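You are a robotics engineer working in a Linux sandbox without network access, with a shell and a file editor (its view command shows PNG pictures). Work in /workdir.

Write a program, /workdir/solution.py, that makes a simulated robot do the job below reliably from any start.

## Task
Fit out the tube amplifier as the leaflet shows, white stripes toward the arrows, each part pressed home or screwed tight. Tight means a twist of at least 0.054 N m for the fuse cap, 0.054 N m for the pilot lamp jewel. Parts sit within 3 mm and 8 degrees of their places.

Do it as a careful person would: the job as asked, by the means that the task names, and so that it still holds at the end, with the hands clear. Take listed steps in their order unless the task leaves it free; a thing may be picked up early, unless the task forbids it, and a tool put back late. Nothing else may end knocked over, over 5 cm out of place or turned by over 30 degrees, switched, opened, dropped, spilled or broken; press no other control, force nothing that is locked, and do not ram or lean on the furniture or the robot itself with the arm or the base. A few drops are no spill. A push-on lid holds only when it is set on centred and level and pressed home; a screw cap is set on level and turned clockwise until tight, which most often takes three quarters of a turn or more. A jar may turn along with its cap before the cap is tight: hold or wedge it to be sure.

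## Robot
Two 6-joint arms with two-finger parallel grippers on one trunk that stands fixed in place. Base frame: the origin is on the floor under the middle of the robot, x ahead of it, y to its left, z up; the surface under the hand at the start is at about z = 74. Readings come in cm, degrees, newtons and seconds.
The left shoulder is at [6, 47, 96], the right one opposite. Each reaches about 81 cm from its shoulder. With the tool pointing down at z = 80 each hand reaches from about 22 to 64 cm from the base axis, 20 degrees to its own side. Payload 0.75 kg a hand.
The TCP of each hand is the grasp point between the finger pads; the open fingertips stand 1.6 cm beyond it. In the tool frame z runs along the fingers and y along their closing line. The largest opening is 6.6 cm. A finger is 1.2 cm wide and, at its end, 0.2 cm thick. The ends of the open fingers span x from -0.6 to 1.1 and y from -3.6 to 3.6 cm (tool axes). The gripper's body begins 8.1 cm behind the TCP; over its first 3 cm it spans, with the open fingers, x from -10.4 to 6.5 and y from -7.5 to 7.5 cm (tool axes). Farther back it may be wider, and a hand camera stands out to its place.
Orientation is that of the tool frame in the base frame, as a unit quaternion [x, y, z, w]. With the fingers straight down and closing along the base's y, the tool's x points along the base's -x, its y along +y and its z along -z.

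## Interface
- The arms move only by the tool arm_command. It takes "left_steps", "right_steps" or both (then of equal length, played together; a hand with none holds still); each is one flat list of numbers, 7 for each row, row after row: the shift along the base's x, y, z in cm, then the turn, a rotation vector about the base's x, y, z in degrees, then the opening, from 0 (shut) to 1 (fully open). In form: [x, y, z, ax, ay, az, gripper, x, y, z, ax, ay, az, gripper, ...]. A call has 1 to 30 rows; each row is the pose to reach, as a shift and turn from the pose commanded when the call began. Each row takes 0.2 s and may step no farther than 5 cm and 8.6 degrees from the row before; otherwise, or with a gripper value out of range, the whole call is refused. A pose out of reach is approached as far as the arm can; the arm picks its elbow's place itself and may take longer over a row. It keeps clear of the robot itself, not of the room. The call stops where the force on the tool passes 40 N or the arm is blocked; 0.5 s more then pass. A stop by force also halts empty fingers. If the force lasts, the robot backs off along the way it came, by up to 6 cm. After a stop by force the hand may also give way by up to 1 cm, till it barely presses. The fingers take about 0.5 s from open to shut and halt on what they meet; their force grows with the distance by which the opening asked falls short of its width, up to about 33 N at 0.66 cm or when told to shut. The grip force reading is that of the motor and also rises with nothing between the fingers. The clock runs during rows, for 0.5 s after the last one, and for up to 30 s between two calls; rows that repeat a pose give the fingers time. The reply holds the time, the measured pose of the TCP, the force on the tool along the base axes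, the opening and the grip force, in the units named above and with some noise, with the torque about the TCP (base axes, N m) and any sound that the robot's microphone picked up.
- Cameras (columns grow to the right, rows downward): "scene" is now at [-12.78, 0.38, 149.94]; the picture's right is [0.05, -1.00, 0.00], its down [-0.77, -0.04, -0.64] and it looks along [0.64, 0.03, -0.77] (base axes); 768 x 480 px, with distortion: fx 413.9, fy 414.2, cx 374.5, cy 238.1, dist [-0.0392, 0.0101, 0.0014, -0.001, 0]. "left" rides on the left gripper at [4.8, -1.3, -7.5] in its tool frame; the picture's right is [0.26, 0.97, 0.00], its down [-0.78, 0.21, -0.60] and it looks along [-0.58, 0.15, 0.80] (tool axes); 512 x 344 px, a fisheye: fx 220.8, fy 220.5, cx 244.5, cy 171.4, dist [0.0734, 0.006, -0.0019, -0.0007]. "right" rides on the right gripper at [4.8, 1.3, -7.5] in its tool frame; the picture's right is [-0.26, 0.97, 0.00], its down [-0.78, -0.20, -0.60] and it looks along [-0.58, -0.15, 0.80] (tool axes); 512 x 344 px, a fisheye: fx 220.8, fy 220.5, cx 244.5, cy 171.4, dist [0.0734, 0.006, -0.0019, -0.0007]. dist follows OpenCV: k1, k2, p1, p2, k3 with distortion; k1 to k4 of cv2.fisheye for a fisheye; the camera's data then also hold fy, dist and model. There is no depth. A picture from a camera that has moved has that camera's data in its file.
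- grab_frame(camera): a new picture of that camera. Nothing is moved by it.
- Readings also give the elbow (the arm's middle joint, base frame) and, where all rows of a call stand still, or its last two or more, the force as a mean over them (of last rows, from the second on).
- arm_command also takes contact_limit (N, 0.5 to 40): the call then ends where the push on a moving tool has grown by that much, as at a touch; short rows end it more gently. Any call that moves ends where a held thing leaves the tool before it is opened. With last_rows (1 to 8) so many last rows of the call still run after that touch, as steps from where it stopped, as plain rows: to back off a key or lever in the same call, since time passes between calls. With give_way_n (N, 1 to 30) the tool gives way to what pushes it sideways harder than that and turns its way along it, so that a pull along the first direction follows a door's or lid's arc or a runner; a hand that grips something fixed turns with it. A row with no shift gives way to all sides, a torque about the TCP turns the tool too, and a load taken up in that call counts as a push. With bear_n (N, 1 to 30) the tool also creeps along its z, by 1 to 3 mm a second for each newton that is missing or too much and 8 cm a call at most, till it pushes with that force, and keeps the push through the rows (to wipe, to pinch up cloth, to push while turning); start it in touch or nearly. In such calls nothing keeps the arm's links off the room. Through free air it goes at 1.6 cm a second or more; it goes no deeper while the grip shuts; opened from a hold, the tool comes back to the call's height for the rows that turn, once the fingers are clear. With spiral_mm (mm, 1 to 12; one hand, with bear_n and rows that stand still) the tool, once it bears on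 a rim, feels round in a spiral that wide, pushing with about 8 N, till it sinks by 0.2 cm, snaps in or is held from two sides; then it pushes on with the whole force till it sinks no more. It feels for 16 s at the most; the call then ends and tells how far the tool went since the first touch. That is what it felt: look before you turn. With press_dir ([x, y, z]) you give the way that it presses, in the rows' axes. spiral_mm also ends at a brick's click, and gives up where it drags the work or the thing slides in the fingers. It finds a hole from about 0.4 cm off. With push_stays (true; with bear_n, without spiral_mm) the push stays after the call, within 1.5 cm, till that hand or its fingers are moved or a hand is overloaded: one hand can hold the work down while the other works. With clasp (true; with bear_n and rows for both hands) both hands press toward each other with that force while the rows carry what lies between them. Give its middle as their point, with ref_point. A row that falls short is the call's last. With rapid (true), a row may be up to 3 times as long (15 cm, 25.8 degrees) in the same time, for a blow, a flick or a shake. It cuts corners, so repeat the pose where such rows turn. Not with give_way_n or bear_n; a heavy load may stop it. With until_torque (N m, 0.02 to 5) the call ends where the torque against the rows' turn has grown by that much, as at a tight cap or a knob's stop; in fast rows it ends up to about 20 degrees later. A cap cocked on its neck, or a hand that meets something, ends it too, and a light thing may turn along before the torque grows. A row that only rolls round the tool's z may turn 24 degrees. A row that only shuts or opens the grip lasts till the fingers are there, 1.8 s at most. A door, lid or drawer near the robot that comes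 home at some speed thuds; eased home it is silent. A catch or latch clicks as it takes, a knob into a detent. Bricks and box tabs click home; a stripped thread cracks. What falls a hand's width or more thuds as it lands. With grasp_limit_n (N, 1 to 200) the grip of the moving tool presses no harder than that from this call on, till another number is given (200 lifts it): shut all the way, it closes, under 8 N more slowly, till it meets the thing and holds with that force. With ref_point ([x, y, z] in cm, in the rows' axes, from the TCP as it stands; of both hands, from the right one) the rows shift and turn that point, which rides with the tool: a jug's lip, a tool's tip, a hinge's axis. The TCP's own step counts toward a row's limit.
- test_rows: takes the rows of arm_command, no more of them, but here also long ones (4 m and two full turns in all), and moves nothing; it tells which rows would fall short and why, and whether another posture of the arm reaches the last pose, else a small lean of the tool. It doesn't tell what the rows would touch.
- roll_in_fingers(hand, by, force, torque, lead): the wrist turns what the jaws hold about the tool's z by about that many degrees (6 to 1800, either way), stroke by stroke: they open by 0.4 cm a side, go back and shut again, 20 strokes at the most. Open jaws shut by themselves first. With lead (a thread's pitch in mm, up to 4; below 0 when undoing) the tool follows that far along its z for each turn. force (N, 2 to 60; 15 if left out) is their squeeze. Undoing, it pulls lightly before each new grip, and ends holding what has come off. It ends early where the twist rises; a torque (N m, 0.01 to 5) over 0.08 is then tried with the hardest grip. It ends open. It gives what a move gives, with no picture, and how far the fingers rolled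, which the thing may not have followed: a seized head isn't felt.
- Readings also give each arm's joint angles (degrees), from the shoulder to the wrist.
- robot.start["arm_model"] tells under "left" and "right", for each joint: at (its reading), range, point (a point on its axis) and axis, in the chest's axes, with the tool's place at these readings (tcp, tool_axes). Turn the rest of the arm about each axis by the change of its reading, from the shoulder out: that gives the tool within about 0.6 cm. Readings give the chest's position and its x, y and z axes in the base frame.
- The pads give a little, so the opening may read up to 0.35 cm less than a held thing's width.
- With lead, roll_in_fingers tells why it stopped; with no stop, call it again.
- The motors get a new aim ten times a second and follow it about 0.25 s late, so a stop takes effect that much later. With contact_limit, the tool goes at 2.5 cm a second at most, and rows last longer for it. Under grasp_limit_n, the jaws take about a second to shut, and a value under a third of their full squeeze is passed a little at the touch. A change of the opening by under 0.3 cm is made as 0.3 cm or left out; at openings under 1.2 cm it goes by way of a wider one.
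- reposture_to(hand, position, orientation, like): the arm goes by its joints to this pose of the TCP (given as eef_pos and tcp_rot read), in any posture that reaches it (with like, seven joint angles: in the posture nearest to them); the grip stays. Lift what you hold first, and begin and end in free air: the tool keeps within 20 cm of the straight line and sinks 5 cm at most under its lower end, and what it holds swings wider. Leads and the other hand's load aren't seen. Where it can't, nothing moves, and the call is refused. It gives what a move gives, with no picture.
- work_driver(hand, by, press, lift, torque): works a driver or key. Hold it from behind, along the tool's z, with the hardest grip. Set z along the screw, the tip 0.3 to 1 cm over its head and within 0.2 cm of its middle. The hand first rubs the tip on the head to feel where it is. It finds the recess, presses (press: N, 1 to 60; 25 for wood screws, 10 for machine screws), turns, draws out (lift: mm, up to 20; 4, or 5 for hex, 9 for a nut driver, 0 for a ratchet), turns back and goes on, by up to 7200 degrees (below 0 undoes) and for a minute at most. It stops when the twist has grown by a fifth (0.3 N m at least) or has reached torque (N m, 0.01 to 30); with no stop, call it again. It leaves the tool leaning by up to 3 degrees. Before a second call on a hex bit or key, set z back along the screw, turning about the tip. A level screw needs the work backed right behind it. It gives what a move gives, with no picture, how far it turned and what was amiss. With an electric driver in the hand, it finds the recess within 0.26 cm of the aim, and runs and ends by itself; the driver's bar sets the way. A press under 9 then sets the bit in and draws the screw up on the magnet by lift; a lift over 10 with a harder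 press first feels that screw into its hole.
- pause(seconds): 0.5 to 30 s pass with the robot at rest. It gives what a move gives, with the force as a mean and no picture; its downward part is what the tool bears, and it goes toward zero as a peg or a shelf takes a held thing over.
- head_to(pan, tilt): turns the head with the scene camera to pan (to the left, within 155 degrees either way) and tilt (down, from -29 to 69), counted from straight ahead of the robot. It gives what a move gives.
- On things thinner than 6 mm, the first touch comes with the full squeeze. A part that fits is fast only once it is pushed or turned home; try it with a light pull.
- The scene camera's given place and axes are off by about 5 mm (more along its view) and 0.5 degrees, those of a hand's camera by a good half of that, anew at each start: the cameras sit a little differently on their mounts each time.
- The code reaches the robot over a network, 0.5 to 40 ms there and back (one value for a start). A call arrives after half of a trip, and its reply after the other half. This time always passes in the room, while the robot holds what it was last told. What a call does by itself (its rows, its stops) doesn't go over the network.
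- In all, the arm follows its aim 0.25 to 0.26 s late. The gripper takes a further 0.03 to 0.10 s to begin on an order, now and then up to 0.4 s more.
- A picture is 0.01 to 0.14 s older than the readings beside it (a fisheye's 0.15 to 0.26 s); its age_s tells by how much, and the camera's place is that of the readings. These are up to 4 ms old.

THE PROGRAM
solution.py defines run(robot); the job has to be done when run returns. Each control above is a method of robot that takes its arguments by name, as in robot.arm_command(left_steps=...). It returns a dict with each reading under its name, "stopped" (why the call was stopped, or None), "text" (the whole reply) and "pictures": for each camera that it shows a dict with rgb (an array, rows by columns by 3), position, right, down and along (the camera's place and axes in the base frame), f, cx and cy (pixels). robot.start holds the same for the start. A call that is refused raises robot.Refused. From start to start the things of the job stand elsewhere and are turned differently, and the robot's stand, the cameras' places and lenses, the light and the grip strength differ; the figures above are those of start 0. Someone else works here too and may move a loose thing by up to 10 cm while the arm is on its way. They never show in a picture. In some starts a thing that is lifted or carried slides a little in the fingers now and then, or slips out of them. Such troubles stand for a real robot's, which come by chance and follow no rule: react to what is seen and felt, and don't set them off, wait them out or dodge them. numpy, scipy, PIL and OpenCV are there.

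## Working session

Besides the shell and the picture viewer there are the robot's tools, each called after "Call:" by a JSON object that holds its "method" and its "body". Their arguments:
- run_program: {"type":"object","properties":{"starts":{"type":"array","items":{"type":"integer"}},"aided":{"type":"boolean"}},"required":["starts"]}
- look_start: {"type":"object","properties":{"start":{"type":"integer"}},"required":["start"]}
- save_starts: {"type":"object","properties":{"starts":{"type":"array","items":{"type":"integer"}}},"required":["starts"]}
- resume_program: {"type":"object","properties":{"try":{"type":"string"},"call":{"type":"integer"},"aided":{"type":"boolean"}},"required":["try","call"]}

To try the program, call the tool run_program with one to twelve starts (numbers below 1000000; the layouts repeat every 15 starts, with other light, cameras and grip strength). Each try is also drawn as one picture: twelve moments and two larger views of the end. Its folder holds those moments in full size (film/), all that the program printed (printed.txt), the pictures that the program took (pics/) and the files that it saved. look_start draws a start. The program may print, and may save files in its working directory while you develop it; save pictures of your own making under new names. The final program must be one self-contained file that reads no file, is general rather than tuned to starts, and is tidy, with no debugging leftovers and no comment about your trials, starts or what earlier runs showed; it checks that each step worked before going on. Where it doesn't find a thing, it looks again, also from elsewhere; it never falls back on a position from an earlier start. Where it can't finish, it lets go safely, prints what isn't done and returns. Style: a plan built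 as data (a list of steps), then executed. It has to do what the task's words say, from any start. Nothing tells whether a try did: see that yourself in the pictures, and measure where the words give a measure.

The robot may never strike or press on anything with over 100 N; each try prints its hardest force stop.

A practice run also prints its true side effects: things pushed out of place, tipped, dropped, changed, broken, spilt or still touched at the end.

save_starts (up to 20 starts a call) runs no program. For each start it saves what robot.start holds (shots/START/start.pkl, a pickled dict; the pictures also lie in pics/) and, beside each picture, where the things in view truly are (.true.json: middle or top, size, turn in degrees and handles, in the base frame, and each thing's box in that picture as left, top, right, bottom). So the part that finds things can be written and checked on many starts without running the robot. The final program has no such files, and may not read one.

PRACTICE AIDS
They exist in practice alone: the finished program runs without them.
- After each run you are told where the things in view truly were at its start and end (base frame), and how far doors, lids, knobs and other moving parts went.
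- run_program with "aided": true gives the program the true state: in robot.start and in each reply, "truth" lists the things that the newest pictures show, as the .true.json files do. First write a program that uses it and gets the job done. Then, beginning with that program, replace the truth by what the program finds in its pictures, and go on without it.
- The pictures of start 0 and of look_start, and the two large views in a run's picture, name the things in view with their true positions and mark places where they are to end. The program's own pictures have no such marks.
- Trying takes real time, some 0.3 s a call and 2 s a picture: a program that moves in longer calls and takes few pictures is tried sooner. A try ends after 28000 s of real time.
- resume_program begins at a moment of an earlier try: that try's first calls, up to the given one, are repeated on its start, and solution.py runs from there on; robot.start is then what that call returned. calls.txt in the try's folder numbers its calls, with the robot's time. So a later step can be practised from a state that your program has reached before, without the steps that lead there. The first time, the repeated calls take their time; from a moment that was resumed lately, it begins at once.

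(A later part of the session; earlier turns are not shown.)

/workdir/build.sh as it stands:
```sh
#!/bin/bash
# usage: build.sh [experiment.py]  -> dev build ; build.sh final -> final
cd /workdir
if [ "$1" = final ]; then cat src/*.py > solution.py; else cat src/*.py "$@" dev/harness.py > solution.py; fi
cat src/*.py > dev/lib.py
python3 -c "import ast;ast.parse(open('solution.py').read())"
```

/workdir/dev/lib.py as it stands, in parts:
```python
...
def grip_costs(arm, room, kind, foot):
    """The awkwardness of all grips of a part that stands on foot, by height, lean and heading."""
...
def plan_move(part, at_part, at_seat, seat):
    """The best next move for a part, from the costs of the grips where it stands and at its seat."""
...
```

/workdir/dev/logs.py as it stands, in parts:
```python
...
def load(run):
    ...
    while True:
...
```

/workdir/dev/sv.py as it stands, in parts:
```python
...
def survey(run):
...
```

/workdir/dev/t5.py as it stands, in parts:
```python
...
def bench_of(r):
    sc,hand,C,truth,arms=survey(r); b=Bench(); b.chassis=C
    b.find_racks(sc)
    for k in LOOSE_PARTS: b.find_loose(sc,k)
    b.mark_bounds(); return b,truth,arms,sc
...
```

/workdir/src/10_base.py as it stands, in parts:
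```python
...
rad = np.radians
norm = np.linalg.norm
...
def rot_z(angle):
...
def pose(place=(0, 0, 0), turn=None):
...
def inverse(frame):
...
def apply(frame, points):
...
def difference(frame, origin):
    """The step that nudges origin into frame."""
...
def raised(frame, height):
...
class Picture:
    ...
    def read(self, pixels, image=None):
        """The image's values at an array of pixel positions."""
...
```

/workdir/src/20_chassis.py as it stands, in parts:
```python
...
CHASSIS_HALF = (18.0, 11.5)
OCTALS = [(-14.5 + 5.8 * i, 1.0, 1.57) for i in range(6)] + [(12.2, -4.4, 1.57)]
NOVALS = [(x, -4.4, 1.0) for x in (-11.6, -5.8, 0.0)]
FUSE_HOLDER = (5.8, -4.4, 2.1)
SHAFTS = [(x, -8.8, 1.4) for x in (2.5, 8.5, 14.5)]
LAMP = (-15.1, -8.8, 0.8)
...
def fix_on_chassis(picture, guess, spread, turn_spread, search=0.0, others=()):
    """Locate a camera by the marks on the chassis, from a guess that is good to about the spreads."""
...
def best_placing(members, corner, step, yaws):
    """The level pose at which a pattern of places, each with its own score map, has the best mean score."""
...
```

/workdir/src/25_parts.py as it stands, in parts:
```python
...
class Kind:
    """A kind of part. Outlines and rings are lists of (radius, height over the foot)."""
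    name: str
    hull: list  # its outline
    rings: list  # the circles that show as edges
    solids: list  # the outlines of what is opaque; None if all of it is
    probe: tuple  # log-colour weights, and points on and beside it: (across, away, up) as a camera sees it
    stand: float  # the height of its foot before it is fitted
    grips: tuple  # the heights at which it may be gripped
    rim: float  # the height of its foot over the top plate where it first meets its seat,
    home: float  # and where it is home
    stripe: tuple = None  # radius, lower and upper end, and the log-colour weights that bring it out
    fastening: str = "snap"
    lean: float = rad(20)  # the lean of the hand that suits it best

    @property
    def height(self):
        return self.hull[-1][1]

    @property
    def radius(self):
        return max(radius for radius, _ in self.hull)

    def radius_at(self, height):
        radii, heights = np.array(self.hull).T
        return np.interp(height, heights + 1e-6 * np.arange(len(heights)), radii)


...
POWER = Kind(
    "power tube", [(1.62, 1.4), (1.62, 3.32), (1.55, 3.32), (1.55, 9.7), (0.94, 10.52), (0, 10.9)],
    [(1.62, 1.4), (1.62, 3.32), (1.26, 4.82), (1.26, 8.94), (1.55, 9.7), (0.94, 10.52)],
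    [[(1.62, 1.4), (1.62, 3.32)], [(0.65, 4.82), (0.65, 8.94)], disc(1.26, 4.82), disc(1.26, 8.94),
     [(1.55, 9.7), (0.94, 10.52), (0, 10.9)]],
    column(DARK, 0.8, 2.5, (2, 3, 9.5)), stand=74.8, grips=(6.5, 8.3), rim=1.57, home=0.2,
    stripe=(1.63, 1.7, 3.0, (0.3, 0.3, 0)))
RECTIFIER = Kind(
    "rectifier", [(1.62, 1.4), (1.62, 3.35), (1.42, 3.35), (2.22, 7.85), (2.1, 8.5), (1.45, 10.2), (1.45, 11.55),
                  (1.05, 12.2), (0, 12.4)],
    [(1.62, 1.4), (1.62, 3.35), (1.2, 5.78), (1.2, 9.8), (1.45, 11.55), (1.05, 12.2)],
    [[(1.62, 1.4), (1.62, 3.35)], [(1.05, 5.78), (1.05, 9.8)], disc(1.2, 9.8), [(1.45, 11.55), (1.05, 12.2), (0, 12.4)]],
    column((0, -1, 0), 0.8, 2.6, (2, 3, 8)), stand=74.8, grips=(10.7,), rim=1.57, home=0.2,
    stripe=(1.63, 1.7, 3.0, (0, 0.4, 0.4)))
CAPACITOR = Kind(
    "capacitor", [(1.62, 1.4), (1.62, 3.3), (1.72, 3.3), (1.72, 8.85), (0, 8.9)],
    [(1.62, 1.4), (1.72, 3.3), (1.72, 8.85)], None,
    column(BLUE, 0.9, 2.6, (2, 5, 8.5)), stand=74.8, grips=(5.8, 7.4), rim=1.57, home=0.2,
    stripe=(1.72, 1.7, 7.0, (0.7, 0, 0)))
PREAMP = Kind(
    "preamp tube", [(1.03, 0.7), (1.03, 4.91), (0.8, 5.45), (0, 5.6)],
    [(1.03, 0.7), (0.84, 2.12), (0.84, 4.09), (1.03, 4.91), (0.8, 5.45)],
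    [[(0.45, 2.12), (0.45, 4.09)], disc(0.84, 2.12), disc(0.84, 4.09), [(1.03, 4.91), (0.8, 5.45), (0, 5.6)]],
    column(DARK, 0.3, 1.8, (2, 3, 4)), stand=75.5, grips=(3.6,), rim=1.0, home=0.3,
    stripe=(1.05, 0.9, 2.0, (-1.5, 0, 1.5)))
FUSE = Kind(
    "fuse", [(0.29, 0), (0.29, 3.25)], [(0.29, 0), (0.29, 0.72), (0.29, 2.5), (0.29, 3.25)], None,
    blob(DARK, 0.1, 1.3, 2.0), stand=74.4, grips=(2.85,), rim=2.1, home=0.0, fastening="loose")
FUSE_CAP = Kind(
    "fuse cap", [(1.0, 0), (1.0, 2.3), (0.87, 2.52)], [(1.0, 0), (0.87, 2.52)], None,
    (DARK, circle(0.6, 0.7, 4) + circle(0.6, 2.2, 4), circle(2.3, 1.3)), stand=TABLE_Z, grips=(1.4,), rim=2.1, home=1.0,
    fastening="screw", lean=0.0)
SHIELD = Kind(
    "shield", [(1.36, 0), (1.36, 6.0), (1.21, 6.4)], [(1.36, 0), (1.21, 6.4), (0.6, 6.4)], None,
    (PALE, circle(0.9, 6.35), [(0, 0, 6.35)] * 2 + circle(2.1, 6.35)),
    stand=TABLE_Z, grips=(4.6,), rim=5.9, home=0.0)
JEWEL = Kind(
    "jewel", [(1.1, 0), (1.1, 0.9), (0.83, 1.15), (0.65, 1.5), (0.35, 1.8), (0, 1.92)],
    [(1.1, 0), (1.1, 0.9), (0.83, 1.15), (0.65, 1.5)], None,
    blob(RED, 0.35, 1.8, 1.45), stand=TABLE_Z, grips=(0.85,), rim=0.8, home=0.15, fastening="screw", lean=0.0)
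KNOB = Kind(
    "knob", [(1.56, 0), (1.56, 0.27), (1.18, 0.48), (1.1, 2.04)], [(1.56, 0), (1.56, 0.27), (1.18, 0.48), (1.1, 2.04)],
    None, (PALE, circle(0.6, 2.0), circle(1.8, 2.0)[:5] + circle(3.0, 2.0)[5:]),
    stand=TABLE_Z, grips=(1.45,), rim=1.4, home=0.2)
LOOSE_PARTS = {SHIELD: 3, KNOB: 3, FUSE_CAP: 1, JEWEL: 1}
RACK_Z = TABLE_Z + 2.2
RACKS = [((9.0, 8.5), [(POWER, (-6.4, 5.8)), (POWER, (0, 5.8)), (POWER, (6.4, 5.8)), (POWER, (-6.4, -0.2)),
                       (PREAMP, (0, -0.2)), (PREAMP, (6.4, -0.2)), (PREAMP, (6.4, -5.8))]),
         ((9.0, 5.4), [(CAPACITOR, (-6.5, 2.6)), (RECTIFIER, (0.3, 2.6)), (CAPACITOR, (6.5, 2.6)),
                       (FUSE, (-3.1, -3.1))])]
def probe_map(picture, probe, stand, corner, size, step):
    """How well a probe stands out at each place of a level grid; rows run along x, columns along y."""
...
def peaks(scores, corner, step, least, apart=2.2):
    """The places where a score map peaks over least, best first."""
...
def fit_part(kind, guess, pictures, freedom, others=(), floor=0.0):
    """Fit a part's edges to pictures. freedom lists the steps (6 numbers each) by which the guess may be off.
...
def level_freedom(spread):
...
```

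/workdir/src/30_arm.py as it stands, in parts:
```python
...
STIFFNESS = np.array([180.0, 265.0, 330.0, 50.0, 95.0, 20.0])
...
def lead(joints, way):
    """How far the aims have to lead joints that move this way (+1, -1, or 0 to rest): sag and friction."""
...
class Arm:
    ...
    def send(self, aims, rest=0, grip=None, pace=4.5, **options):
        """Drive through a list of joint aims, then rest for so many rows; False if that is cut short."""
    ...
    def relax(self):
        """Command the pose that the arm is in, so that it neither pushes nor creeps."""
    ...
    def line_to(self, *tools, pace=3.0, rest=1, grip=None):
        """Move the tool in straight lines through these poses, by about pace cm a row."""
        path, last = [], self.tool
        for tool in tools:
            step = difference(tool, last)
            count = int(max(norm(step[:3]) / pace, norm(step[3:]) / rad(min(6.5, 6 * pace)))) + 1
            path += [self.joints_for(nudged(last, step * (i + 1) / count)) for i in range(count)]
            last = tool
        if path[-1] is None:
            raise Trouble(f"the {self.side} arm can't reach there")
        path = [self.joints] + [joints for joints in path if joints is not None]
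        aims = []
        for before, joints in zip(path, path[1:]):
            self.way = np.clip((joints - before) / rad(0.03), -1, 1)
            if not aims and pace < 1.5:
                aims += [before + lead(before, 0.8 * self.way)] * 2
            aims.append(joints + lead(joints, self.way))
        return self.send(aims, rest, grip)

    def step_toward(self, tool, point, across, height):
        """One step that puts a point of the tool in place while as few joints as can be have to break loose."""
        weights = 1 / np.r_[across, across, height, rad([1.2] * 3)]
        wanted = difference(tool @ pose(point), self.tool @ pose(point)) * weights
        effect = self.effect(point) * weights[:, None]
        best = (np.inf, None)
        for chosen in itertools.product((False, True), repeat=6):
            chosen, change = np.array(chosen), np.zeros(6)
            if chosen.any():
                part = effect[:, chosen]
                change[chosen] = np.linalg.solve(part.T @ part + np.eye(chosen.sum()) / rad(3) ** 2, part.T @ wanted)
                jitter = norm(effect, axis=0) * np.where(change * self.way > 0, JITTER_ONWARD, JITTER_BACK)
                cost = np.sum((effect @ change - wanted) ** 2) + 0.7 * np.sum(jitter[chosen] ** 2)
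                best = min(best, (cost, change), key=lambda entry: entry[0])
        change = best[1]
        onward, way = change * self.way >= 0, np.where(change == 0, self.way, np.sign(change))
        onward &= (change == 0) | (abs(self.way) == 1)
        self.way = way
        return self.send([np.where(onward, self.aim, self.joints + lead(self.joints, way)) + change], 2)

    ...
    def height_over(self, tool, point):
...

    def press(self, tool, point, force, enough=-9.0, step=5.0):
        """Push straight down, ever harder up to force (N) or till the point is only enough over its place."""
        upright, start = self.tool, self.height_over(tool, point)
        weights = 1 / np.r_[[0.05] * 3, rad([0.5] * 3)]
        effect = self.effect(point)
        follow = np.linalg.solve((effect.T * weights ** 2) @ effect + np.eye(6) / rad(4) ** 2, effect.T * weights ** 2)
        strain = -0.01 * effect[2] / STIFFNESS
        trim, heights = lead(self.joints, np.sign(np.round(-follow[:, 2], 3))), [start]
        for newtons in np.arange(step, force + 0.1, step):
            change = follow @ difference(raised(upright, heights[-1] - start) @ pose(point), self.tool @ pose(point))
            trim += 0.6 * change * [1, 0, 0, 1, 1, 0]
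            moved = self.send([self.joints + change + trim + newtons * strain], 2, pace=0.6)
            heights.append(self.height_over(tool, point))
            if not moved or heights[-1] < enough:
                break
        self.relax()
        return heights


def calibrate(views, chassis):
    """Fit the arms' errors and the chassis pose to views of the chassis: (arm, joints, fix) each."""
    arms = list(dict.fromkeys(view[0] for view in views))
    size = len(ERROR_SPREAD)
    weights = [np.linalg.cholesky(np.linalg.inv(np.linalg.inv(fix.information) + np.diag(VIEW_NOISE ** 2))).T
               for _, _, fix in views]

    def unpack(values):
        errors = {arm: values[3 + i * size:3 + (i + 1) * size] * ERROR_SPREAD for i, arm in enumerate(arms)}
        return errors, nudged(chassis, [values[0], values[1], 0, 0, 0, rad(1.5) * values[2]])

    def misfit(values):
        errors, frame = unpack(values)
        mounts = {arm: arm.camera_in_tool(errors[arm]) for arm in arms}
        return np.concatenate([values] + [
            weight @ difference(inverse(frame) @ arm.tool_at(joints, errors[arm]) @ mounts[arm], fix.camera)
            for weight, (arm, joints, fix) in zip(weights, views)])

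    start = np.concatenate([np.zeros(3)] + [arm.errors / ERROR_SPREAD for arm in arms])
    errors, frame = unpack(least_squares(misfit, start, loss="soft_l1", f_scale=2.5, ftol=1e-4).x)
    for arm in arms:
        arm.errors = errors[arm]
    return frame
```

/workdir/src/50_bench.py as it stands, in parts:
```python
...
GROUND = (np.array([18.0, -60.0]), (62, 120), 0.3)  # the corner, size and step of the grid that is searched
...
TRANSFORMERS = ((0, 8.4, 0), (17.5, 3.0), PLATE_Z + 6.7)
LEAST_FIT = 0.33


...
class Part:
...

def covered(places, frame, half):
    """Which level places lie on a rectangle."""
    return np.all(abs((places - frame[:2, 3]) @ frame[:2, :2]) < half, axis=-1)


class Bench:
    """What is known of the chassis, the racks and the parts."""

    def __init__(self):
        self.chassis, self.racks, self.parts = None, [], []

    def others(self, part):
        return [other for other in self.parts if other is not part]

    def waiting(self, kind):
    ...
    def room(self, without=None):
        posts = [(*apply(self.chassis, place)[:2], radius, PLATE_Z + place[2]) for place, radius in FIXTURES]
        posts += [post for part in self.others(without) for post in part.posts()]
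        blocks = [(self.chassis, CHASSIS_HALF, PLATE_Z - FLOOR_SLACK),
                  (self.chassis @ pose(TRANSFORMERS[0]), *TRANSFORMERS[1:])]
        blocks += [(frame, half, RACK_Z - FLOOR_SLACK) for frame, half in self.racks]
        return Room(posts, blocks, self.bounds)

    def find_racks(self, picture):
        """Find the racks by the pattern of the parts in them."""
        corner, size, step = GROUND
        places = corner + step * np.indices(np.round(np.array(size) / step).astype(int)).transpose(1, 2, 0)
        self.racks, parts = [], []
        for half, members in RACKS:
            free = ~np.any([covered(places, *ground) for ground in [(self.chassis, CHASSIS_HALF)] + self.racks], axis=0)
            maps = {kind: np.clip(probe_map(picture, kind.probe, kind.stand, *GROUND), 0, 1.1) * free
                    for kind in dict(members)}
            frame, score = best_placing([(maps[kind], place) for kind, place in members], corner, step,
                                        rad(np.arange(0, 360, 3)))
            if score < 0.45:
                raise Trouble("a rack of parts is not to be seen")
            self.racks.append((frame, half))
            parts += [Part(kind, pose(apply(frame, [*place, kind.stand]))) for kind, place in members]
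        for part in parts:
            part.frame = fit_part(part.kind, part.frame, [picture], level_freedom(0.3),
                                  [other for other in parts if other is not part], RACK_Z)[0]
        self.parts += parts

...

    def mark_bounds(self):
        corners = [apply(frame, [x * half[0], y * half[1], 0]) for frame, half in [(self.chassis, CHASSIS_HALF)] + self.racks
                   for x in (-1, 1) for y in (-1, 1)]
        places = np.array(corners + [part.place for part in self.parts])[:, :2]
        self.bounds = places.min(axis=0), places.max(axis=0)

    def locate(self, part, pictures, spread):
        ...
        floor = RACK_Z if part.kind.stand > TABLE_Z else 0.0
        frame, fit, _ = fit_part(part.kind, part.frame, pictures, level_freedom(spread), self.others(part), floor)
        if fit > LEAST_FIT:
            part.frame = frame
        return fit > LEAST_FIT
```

```bash
cd /workdir && python3 - <<'E'
s=open('src/25_parts.py').read()
s=s.replace('''    home: float  # and where it is home
''','''    home: float  # and where it is home
    clarity: float  # how well its edges fit in a good picture
''')
for a,c in (("grips=(6.5, 8.3), rim=1.57, home=0.2,",.6),("grips=(10.7,), rim=1.57, home=0.2,",.65),("grips=(5.8, 7.4), rim=1.57, home=0.2,",.7),("rim=1.0, home=0.3,",.52),("rim=2.1, home=0.0,",.65),("rim=2.1, home=1.0,",.75),("rim=0.8, home=0.15,",.62)):
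    assert a in s,a; s=s.replace(a,a+" clarity=%g,"%c)
s=s.replace("rim=5.9, home=0.0)","rim=5.9, home=0.0, clarity=0.82)").replace("rim=1.4, home=0.2)","rim=1.4, home=0.2, clarity=0.85)")
open('src/25_parts.py','w').write(s)

s=open('src/50_bench.py').read()
a=s.index('    def find_racks'); b=s.index('    def mark_bounds')
s=s[:a]+'''    def taken(self, places):
        """Which level places lie under the chassis or a rack."""
        return np.any([np.all(abs((places - frame[:2, 3]) @ frame[:2, :2]) < half, axis=-1)
                       for frame, half in [(self.chassis, CHASSIS_HALF), *self.racks.values()]], axis=0)

    def find_rack(self, picture, number):
        """Find a rack by the pattern of the parts in it, and add these."""
        (half, members), (corner, size, step) = RACKS[number], GROUND
        places = corner + step * np.indices(np.round(np.array(size) / step).astype(int)).transpose(1, 2, 0)
        maps = {kind: np.clip(probe_map(picture, kind.probe, kind.stand, *GROUND), 0, 1.1) for kind in dict(members)}
        free = ~self.taken(places)
        for _ in range(4):
            frame, _ = best_placing([(maps[kind] * free, place) for kind, place in members], corner, step,
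                                    rad(np.arange(0, 360, 3)))
            parts, fits = [Part(kind, pose(apply(frame, [*place, kind.stand]))) for kind, place in members], []
            for part in parts:
                part.frame, fit, _ = fit_part(part.kind, part.frame, [picture], level_freedom(0.3),
                                              [other for other in parts if other is not part], RACK_Z)
                fits.append(fit / part.kind.clarity)
            if np.mean(fits) > 0.75:
                self.racks[number] = frame, half
                self.parts += parts
                return
            free &= norm(places - frame[:2, 3], axis=-1) > 10

    def find_loose(self, picture, kind):
        """Add the parts of a kind that stand on the table and are not known yet."""
        corner, _, step = GROUND
        missing, found = LOOSE_PARTS[kind] - sum(part.kind is kind for part in self.parts), []
        for place, strength in peaks(probe_map(picture, kind.probe, kind.stand, *GROUND), corner, step, 0.25):
            if len(found) < 8 and not (self.taken(place) or any(norm(place - part.place[:2]) < 2 for part in self.parts)):
                frame, fit, _ = fit_part(kind, pose([*place, kind.stand]), [picture], level_freedom(0.25), self.parts)
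                found.append((strength * fit ** 2, fit, frame))
        for _, fit, frame in sorted(found, key=lambda entry: -entry[0])[:missing]:
            if fit > 0.85 * kind.clarity:
                self.parts.append(Part(kind, frame))

'''+s[b:]
s=s[:s.index('def covered')]+s[s.index('class Bench'):]
s=s.replace("self.chassis, self.racks, self.parts = None, [], []","self.chassis, self.racks, self.parts, self.bounds = None, {}, [], None")
s=s.replace("for frame, half in self.racks]","for frame, half in self.racks.values()]")
s=s.replace('''        corners = [apply(frame, [x * half[0], y * half[1], 0]) for frame, half in [(self.chassis, CHASSIS_HALF)] + self.racks
                   for x in (-1, 1) for y in (-1, 1)]''','''        corners = [apply(frame, [x * half[0], y * half[1], 0]) for x in (-1, 1) for y in (-1, 1)
                   for frame, half in [(self.chassis, CHASSIS_HALF), *self.racks.values()]]''')
s=s.replace("LEAST_FIT = 0.33\n","")
s=s.replace('''        if fit > LEAST_FIT:
            part.frame = frame
        return fit > LEAST_FIT
''','''        if fit < 0.6 * part.kind.clarity:
            return False
        part.frame = frame
        return True

    def chassis_in(self, picture):
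        """Where a hand's picture shows the chassis; None if too little of it is in sight."""
        fix = fix_on_chassis(picture, inverse(self.chassis) @ picture.pose, 0.12, rad(0.25), others=self.parts)
        return None if fix is None else picture.pose @ inverse(fix.camera)
''')
open('src/50_bench.py','w').write(s)

s=open('src/30_arm.py').read()
a=s.index('        path = [self.joints] + [joints for joints in path'); b=s.index('    def step_toward')
s=s[:a]+'''        return self.follow([joints for joints in path if joints is not None], rest, grip, gently=pace < 1.5)

    def follow(self, path, rest=1, grip=None, gently=False):
        """Drive the joints along a path; gently, the slack of their friction is taken up first."""
        aims = []
        for before, joints in zip([self.joints, *path], path):
            self.way = np.clip((joints - before) / rad(0.03), -1, 1)
            if gently and not aims:
                aims += [before + lead(before, 0.8 * self.way)] * 2
            aims.append(joints + lead(joints, self.way))
        return self.send(aims, rest, grip)

'''+s[b:]
a=s.index('    def press'); b=s.index('def calibrate')
s=s[:a]+'''    def heard(self, *words):
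        return any(word in sound for sound in self.sounds for word in words)

    def press(self, point, force, step=5.0):
        """Push a point of the tool straight down, ever harder up to force (N) or till something snaps in."""
        upright = self.tool
        weights = 1 / np.r_[[0.05] * 3, rad([0.5] * 3)]
        effect = self.effect(point)
        follow = np.linalg.solve((effect.T * weights ** 2) @ effect + np.eye(6) / rad(4) ** 2, effect.T * weights ** 2)
        strain = -0.01 * effect[2] / STIFFNESS
        trim = lead(self.joints, np.sign(np.round(-follow[:, 2], 3)))
        for newtons in np.arange(step, force + 0.1, step):
            if self.heard("snap", "click"):
                break
            sunk = raised(upright, self.height_over(upright, point))
            change = follow @ difference(sunk @ pose(point), self.tool @ pose(point))
            trim += 0.6 * change * [1, 0, 0, 1, 1, 0]
            if not self.send([self.joints + change + trim + newtons * strain], 2, pace=0.6):
                break
        self.relax()


'''+s[b:]
open('src/30_arm.py','w').write(s)
E
sed -i 's/    b.find_racks(sc)/    b.find_rack(sc,0); b.find_rack(sc,1)/' dev/t5.py; ./build.sh; python3 dev/t5.py | cut -c1-130
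cat > dev/t7.py <<'E'
from t5 import *
import pickle,sys
B=pickle.load(open('/workdir/dev/benches.pkl','rb'))
ORDER=[(POWER,OCTALS[i]) for i in (3,2,1,0)]+([(RECTIFIER,OCTALS[4]),(CAPACITOR,OCTALS[5]),(CAPACITOR,OCTALS[6])] if sys.argv[1]=='a' else [(CAPACITOR,OCTALS[5]),(RECTIFIER,OCTALS[4]),(CAPACITOR,OCTALS[6])])+[(FUSE,FUSE_HOLDER)]+[(PREAMP,p) for p in NOVALS[::-1]]+[(FUSE_CAP,FUSE_HOLDER)]+[(SHIELD,p) for p in NOVALS[::-1]]+[(JEWEL,LAMP)]+[(KNOB,p) for p in SHAFTS]
for r,(b,arms) in B.items():
    t0=time.time(); out=[]
    for kind,spot in ORDER:
        seat=b.chassis@pose([*spot[:2],kind.home]); ps=b.waiting(kind); a=arms['left' if ps[0].place[1]>5 else 'right']
        under=[p for p in b.parts if p.fitted and norm(p.place[:2]-seat[:2,3])<1]
        S=grip_costs(a,b.room(under[0] if under else None),kind,seat[:3,3]); P={p:grip_costs(a,b.room(p),kind,p.place) for p in ps}; txt=''
        for k in range(4):
            m=min((plan_move(p,P[p],S,seat) for p in ps),key=lambda m:m.cost)
            if not m.in_place or m.cost==np.inf: break
            m.part.frame=m.part.frame@pose(turn=rot_z(m.turn)); txt+='T%d '%np.degrees(m.turn)
        out.append('%s:%s%.1f/l%d'%(kind.name[:2]+kind.name[-1],txt,m.cost,round(np.degrees(m.grip.lean))))
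        m.part.frame=seat; m.part.fitted=True
    print(int(r[-2:])%15,'%.0fs'%(time.time()-t0),' '.join(out),flush=True)
E
python3 dev/t7.py a
```

```text
019_start45 19 2.2s {'power': [0.3, 0.3, 0.2, 0.3], 'preamp': [0.0, 0.3, 0.1], 'capac': [0.3, 0.3], 'rectif': [0.4], 'fuse': [0.3]
019_start46 19 2.4s {'power': [0.4, 0.4, 0.2, 0.3], 'preamp': [0.3, 0.1, 0.1], 'capac': [0.2, 0.3], 'rectif': [0.2], 'fuse': [0.3]
019_start47 19 2.2s {'power': [0.7, 0.7, 0.5, 0.8], 'preamp': [0.4, 0.4, 0.4], 'capac': [0.3, 0.4], 'rectif': [0.3], 'fuse': [0.1]
019_start48 19 2.3s {'power': [0.3, 0.3, 0.2, 0.2], 'preamp': [0.2, 0.1, 0.1], 'capac': [0.1, 0.1], 'rectif': [0.1], 'fuse': [0.2]
020_start49 19 2.1s {'power': [0.8, 0.7, 0.6, 0.8], 'preamp': [0.5, 0.3, 0.3], 'capac': [0.1, 0.2], 'rectif': [0.0], 'fuse': [0.3]
019_start50 19 2.2s {'power': [0.2, 0.3, 0.4, 0.2], 'preamp': [0.1, 0.0, 0.2], 'capac': [0.3, 0.2], 'rectif': [0.2], 'fuse': [0.2]
019_start51 19 2.3s {'power': [0.3, 0.4, 0.3, 0.2], 'preamp': [0.2, 0.2, 0.1], 'capac': [0.5, 0.7], 'rectif': [0.7], 'fuse': [0.5]
019_start52 19 2.3s {'power': [0.3, 0.3, 0.4, 0.3], 'preamp': [0.1, 0.1, 0.3], 'capac': [0.2, 0.5], 'rectif': [0.3], 'fuse': [0.4]
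019_start53 19 2.3s {'power': [0.8, 0.6, 0.4, 0.7], 'preamp': [0.8, 0.6, 0.6], 'capac': [0.6, 0.7], 'rectif': [0.6], 'fuse': [0.4]
020_start54 19 2.2s {'power': [0.2, 0.1, 0.1, 0.1], 'preamp': [0.3, 0.1, 0.1], 'capac': [0.3, 0.3], 'rectif': [0.4], 'fuse': [0.2]
020_start55 19 2.2s {'power': [0.5, 0.4, 0.4, 0.4], 'preamp': [0.3, 0.3, 0.2], 'capac': [0.1, 0.2], 'rectif': [0.0], 'fuse': [0.2]
020_start56 19 2.3s {'power': [0.7, 0.8, 0.6, 0.7], 'preamp': [0.5, 0.6, 0.3], 'capac': [0.1, 0.1], 'rectif': [0.1], 'fuse': [0.1]
020_start57 19 2.1s {'power': [0.3, 0.1, 0.3, 0.2], 'preamp': [0.4, 0.5, 0.3], 'capac': [0.1, 0.2], 'rectif': [0.3], 'fuse': [0.3]
020_start58 19 2.2s {'power': [0.4, 0.3, 0.4, 0.4], 'preamp': [0.2, 0.1, 0.1], 'capac': [0.2, 0.2], 'rectif': [0.2], 'fuse': [0.3]
020_start59 19 2.1s {'power': [0.5, 0.5, 0.4, 0.6], 'preamp': [0.4, 0.2, 0.2], 'capac': [0.2, 0.4], 'rectif': [0.2], 'fuse': [0.5]
0 22s poe:0.0/l18 poe:0.0/l18 poe:0.0/l18 poe:0.1/l18 rer:0.4/l36 car:0.3/l30 car:1.3/l36 fue:2.4/l24 pre:0.0/l18 pre:0.1/l12 pre:0.1/l18 fup:1.9/l30 shd:0.0/l18 shd:0.1/l18 shd:0.1/l18 jel:0.3/l-12 knb:0.1/l24 knb:0.1/l18 knb:0.1/l18
1 20s poe:1.3/l42 poe:0.3/l30 poe:0.0/l24 poe:0.0/l18 rer:0.1/l30 car:0.0/l18 car:0.1/l24 fue:2.2/l18 pre:0.2/l24 pre:0.1/l18 pre:1.5/l0 fup:1.5/l24 shd:0.1/l24 shd:0.0/l18 shd:0.0/l18 jel:0.1/l-6 knb:0.0/l18 knb:0.1/l18 knb:0.0/l18
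2 20s poe:0.4/l30 poe:0.0/l18 poe:0.0/l18 poe:0.1/l18 rer:1.3/l42 car:0.5/l30 car:0.6/l30 fue:3.5/l30 pre:0.1/l18 pre:0.1/l18 pre:0.1/l12 fup:3.4/l42 shd:0.0/l18 shd:0.0/l18 shd:0.0/l18 jel:0.1/l-6 knb:0.4/l30 knb:0.1/l24 knb:0.0/l18
3 25s poe:0.7/l36 poe:0.1/l24 poe:0.0/l18 poe:0.1/l18 rer:0.0/l24 car:0.0/l18 car:0.0/l18 fue:2.2/l18 pre:0.4/l24 pre:0.1/l18 pre:0.1/l12 fup:0.6/l18 shd:0.1/l24 shd:0.1/l18 shd:0.1/l18 jel:0.1/l-6 knb:0.0/l18 knb:0.1/l18 knb:0.1/l18
4 23s poe:1.5/l36 poe:0.4/l30 poe:0.0/l18 poe:0.2/l18 rer:0.0/l18 car:0.0/l18 car:0.1/l18 fue:2.2/l18 pre:0.3/l24 pre:0.0/l18 pre:0.1/l12 fup:0.7/l18 shd:0.1/l24 shd:0.0/l18 shd:0.0/l18 jel:0.1/l-6 knb:0.0/l18 knb:0.1/l18 knb:0.1/l12
5 23s poe:1.0/l36 poe:0.2/l30 poe:0.0/l18 poe:0.1/l18 rer:0.0/l18 car:0.0/l18 car:0.1/l18 fue:2.2/l18 pre:0.2/l24 pre:0.1/l18 pre:0.1/l18 fup:0.9/l18 shd:0.1/l24 shd:0.0/l18 shd:0.0/l18 jel:0.1/l-6 knb:0.0/l18 knb:0.1/l18 knb:0.1/l18
6 26s poe:0.8/l36 poe:0.1/l24 poe:0.0/l18 poe:0.1/l18 rer:0.0/l18 car:0.0/l18 car:0.1/l24 fue:2.2/l18 pre:0.3/l24 pre:0.1/l12 pre:0.1/l18 fup:0.9/l18 shd:0.1/l24 shd:0.0/l18 shd:0.0/l18 jel:0.1/l0 knb:0.0/l18 knb:0.1/l18 knb:0.1/l18
7 23s poe:0.7/l36 poe:0.1/l24 poe:0.0/l18 poe:0.1/l24 rer:0.0/l18 car:0.0/l18 car:0.1/l18 fue:2.2/l18 pre:0.1/l18 pre:0.0/l18 pre:0.2/l18 fup:0.8/l18 shd:0.1/l24 shd:0.1/l18 shd:0.0/l18 jel:0.1/l-6 knb:0.0/l18 knb:0.1/l18 knb:0.4/l24
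8 22s poe:0.3/l30 poe:0.0/l18 poe:0.3/l24 poe:0.3/l24 rer:0.0/l18 car:0.0/l18 car:0.1/l18 fue:2.2/l18 pre:0.1/l18 pre:0.1/l12 pre:0.2/l12 fup:0.9/l18 shd:0.1/l18 shd:0.1/l18 shd:0.1/l18 jel:0.4/l-12 knb:0.0/l18 knb:0.1/l18 knb:0.1/l12
9 21s poe:3.4/l48 poe:1.7/l42 poe:0.8/l30 poe:0.3/l24 rer:0.1/l24 car:0.0/l18 car:0.1/l18 fue:2.2/l18 pre:0.9/l36 pre:0.6/l24 pre:0.1/l18 fup:1.2/l24 shd:0.5/l36 shd:0.1/l24 shd:0.0/l18 jel:0.2/l-12 knb:0.0/l18 knb:0.1/l18 knb:0.0/l18
10 18s poe:4.6/l54 poe:1.5/l42 poe:0.3/l30 poe:0.0/l24 rer:0.4/l30 car:0.1/l24 car:0.0/l18 fue:2.2/l18 pre:1.0/l36 pre:0.2/l24 pre:0.0/l18 fup:1.0/l24 shd:0.6/l36 shd:0.2/l24 shd:0.0/l18 jel:0.5/l-12 knb:0.0/l18 knb:0.1/l18 knb:0.0/l18
11 22s poe:2.7/l42 poe:0.9/l36 poe:0.3/l30 poe:0.1/l24 rer:0.0/l24 car:0.0/l18 car:0.1/l18 fue:2.2/l18 pre:0.6/l30 pre:0.1/l24 pre:0.1/l18 fup:1.0/l24 shd:0.3/l30 shd:0.1/l24 shd:0.0/l18 jel:0.2/l-12 knb:0.0/l18 knb:0.1/l18 knb:0.1/l18
12 28s poe:0.4/l30 poe:0.1/l24 poe:0.0/l18 poe:0.1/l12 rer:0.0/l24 car:0.0/l18 car:0.2/l24 fue:2.2/l18 pre:0.1/l18 pre:0.1/l12 pre:0.2/l12 fup:0.7/l18 shd:0.0/l18 shd:0.0/l18 shd:0.0/l18 jel:0.2/l-12 knb:0.0/l18 knb:0.1/l18 knb:0.1/l12
13 25s poe:1.4/l42 poe:0.3/l30 poe:0.1/l24 poe:0.0/l18 rer:0.0/l24 car:0.0/l18 car:0.1/l24 fue:2.2/l18 pre:0.3/l24 pre:0.1/l18 pre:0.1/l12 fup:1.1/l18 shd:0.2/l30 shd:0.0/l18 shd:0.0/l18 jel:0.1/l-6 knb:0.0/l18 knb:0.0/l18 knb:0.0/l18
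14 18s poe:4.0/l48 poe:0.8/l36 poe:0.3/l30 poe:0.4/l24 rer:0.0/l24 car:0.0/l18 car:0.0/l18 fue:2.2/l18 pre:0.7/l36 pre:0.3/l24 pre:0.0/l18 fup:0.9/l24 shd:0.4/l36 shd:0.1/l24 shd:0.0/l18 jel:0.2/l-12 knb:0.0/l18 knb:0.1/l18 knb:0.1/l18
```

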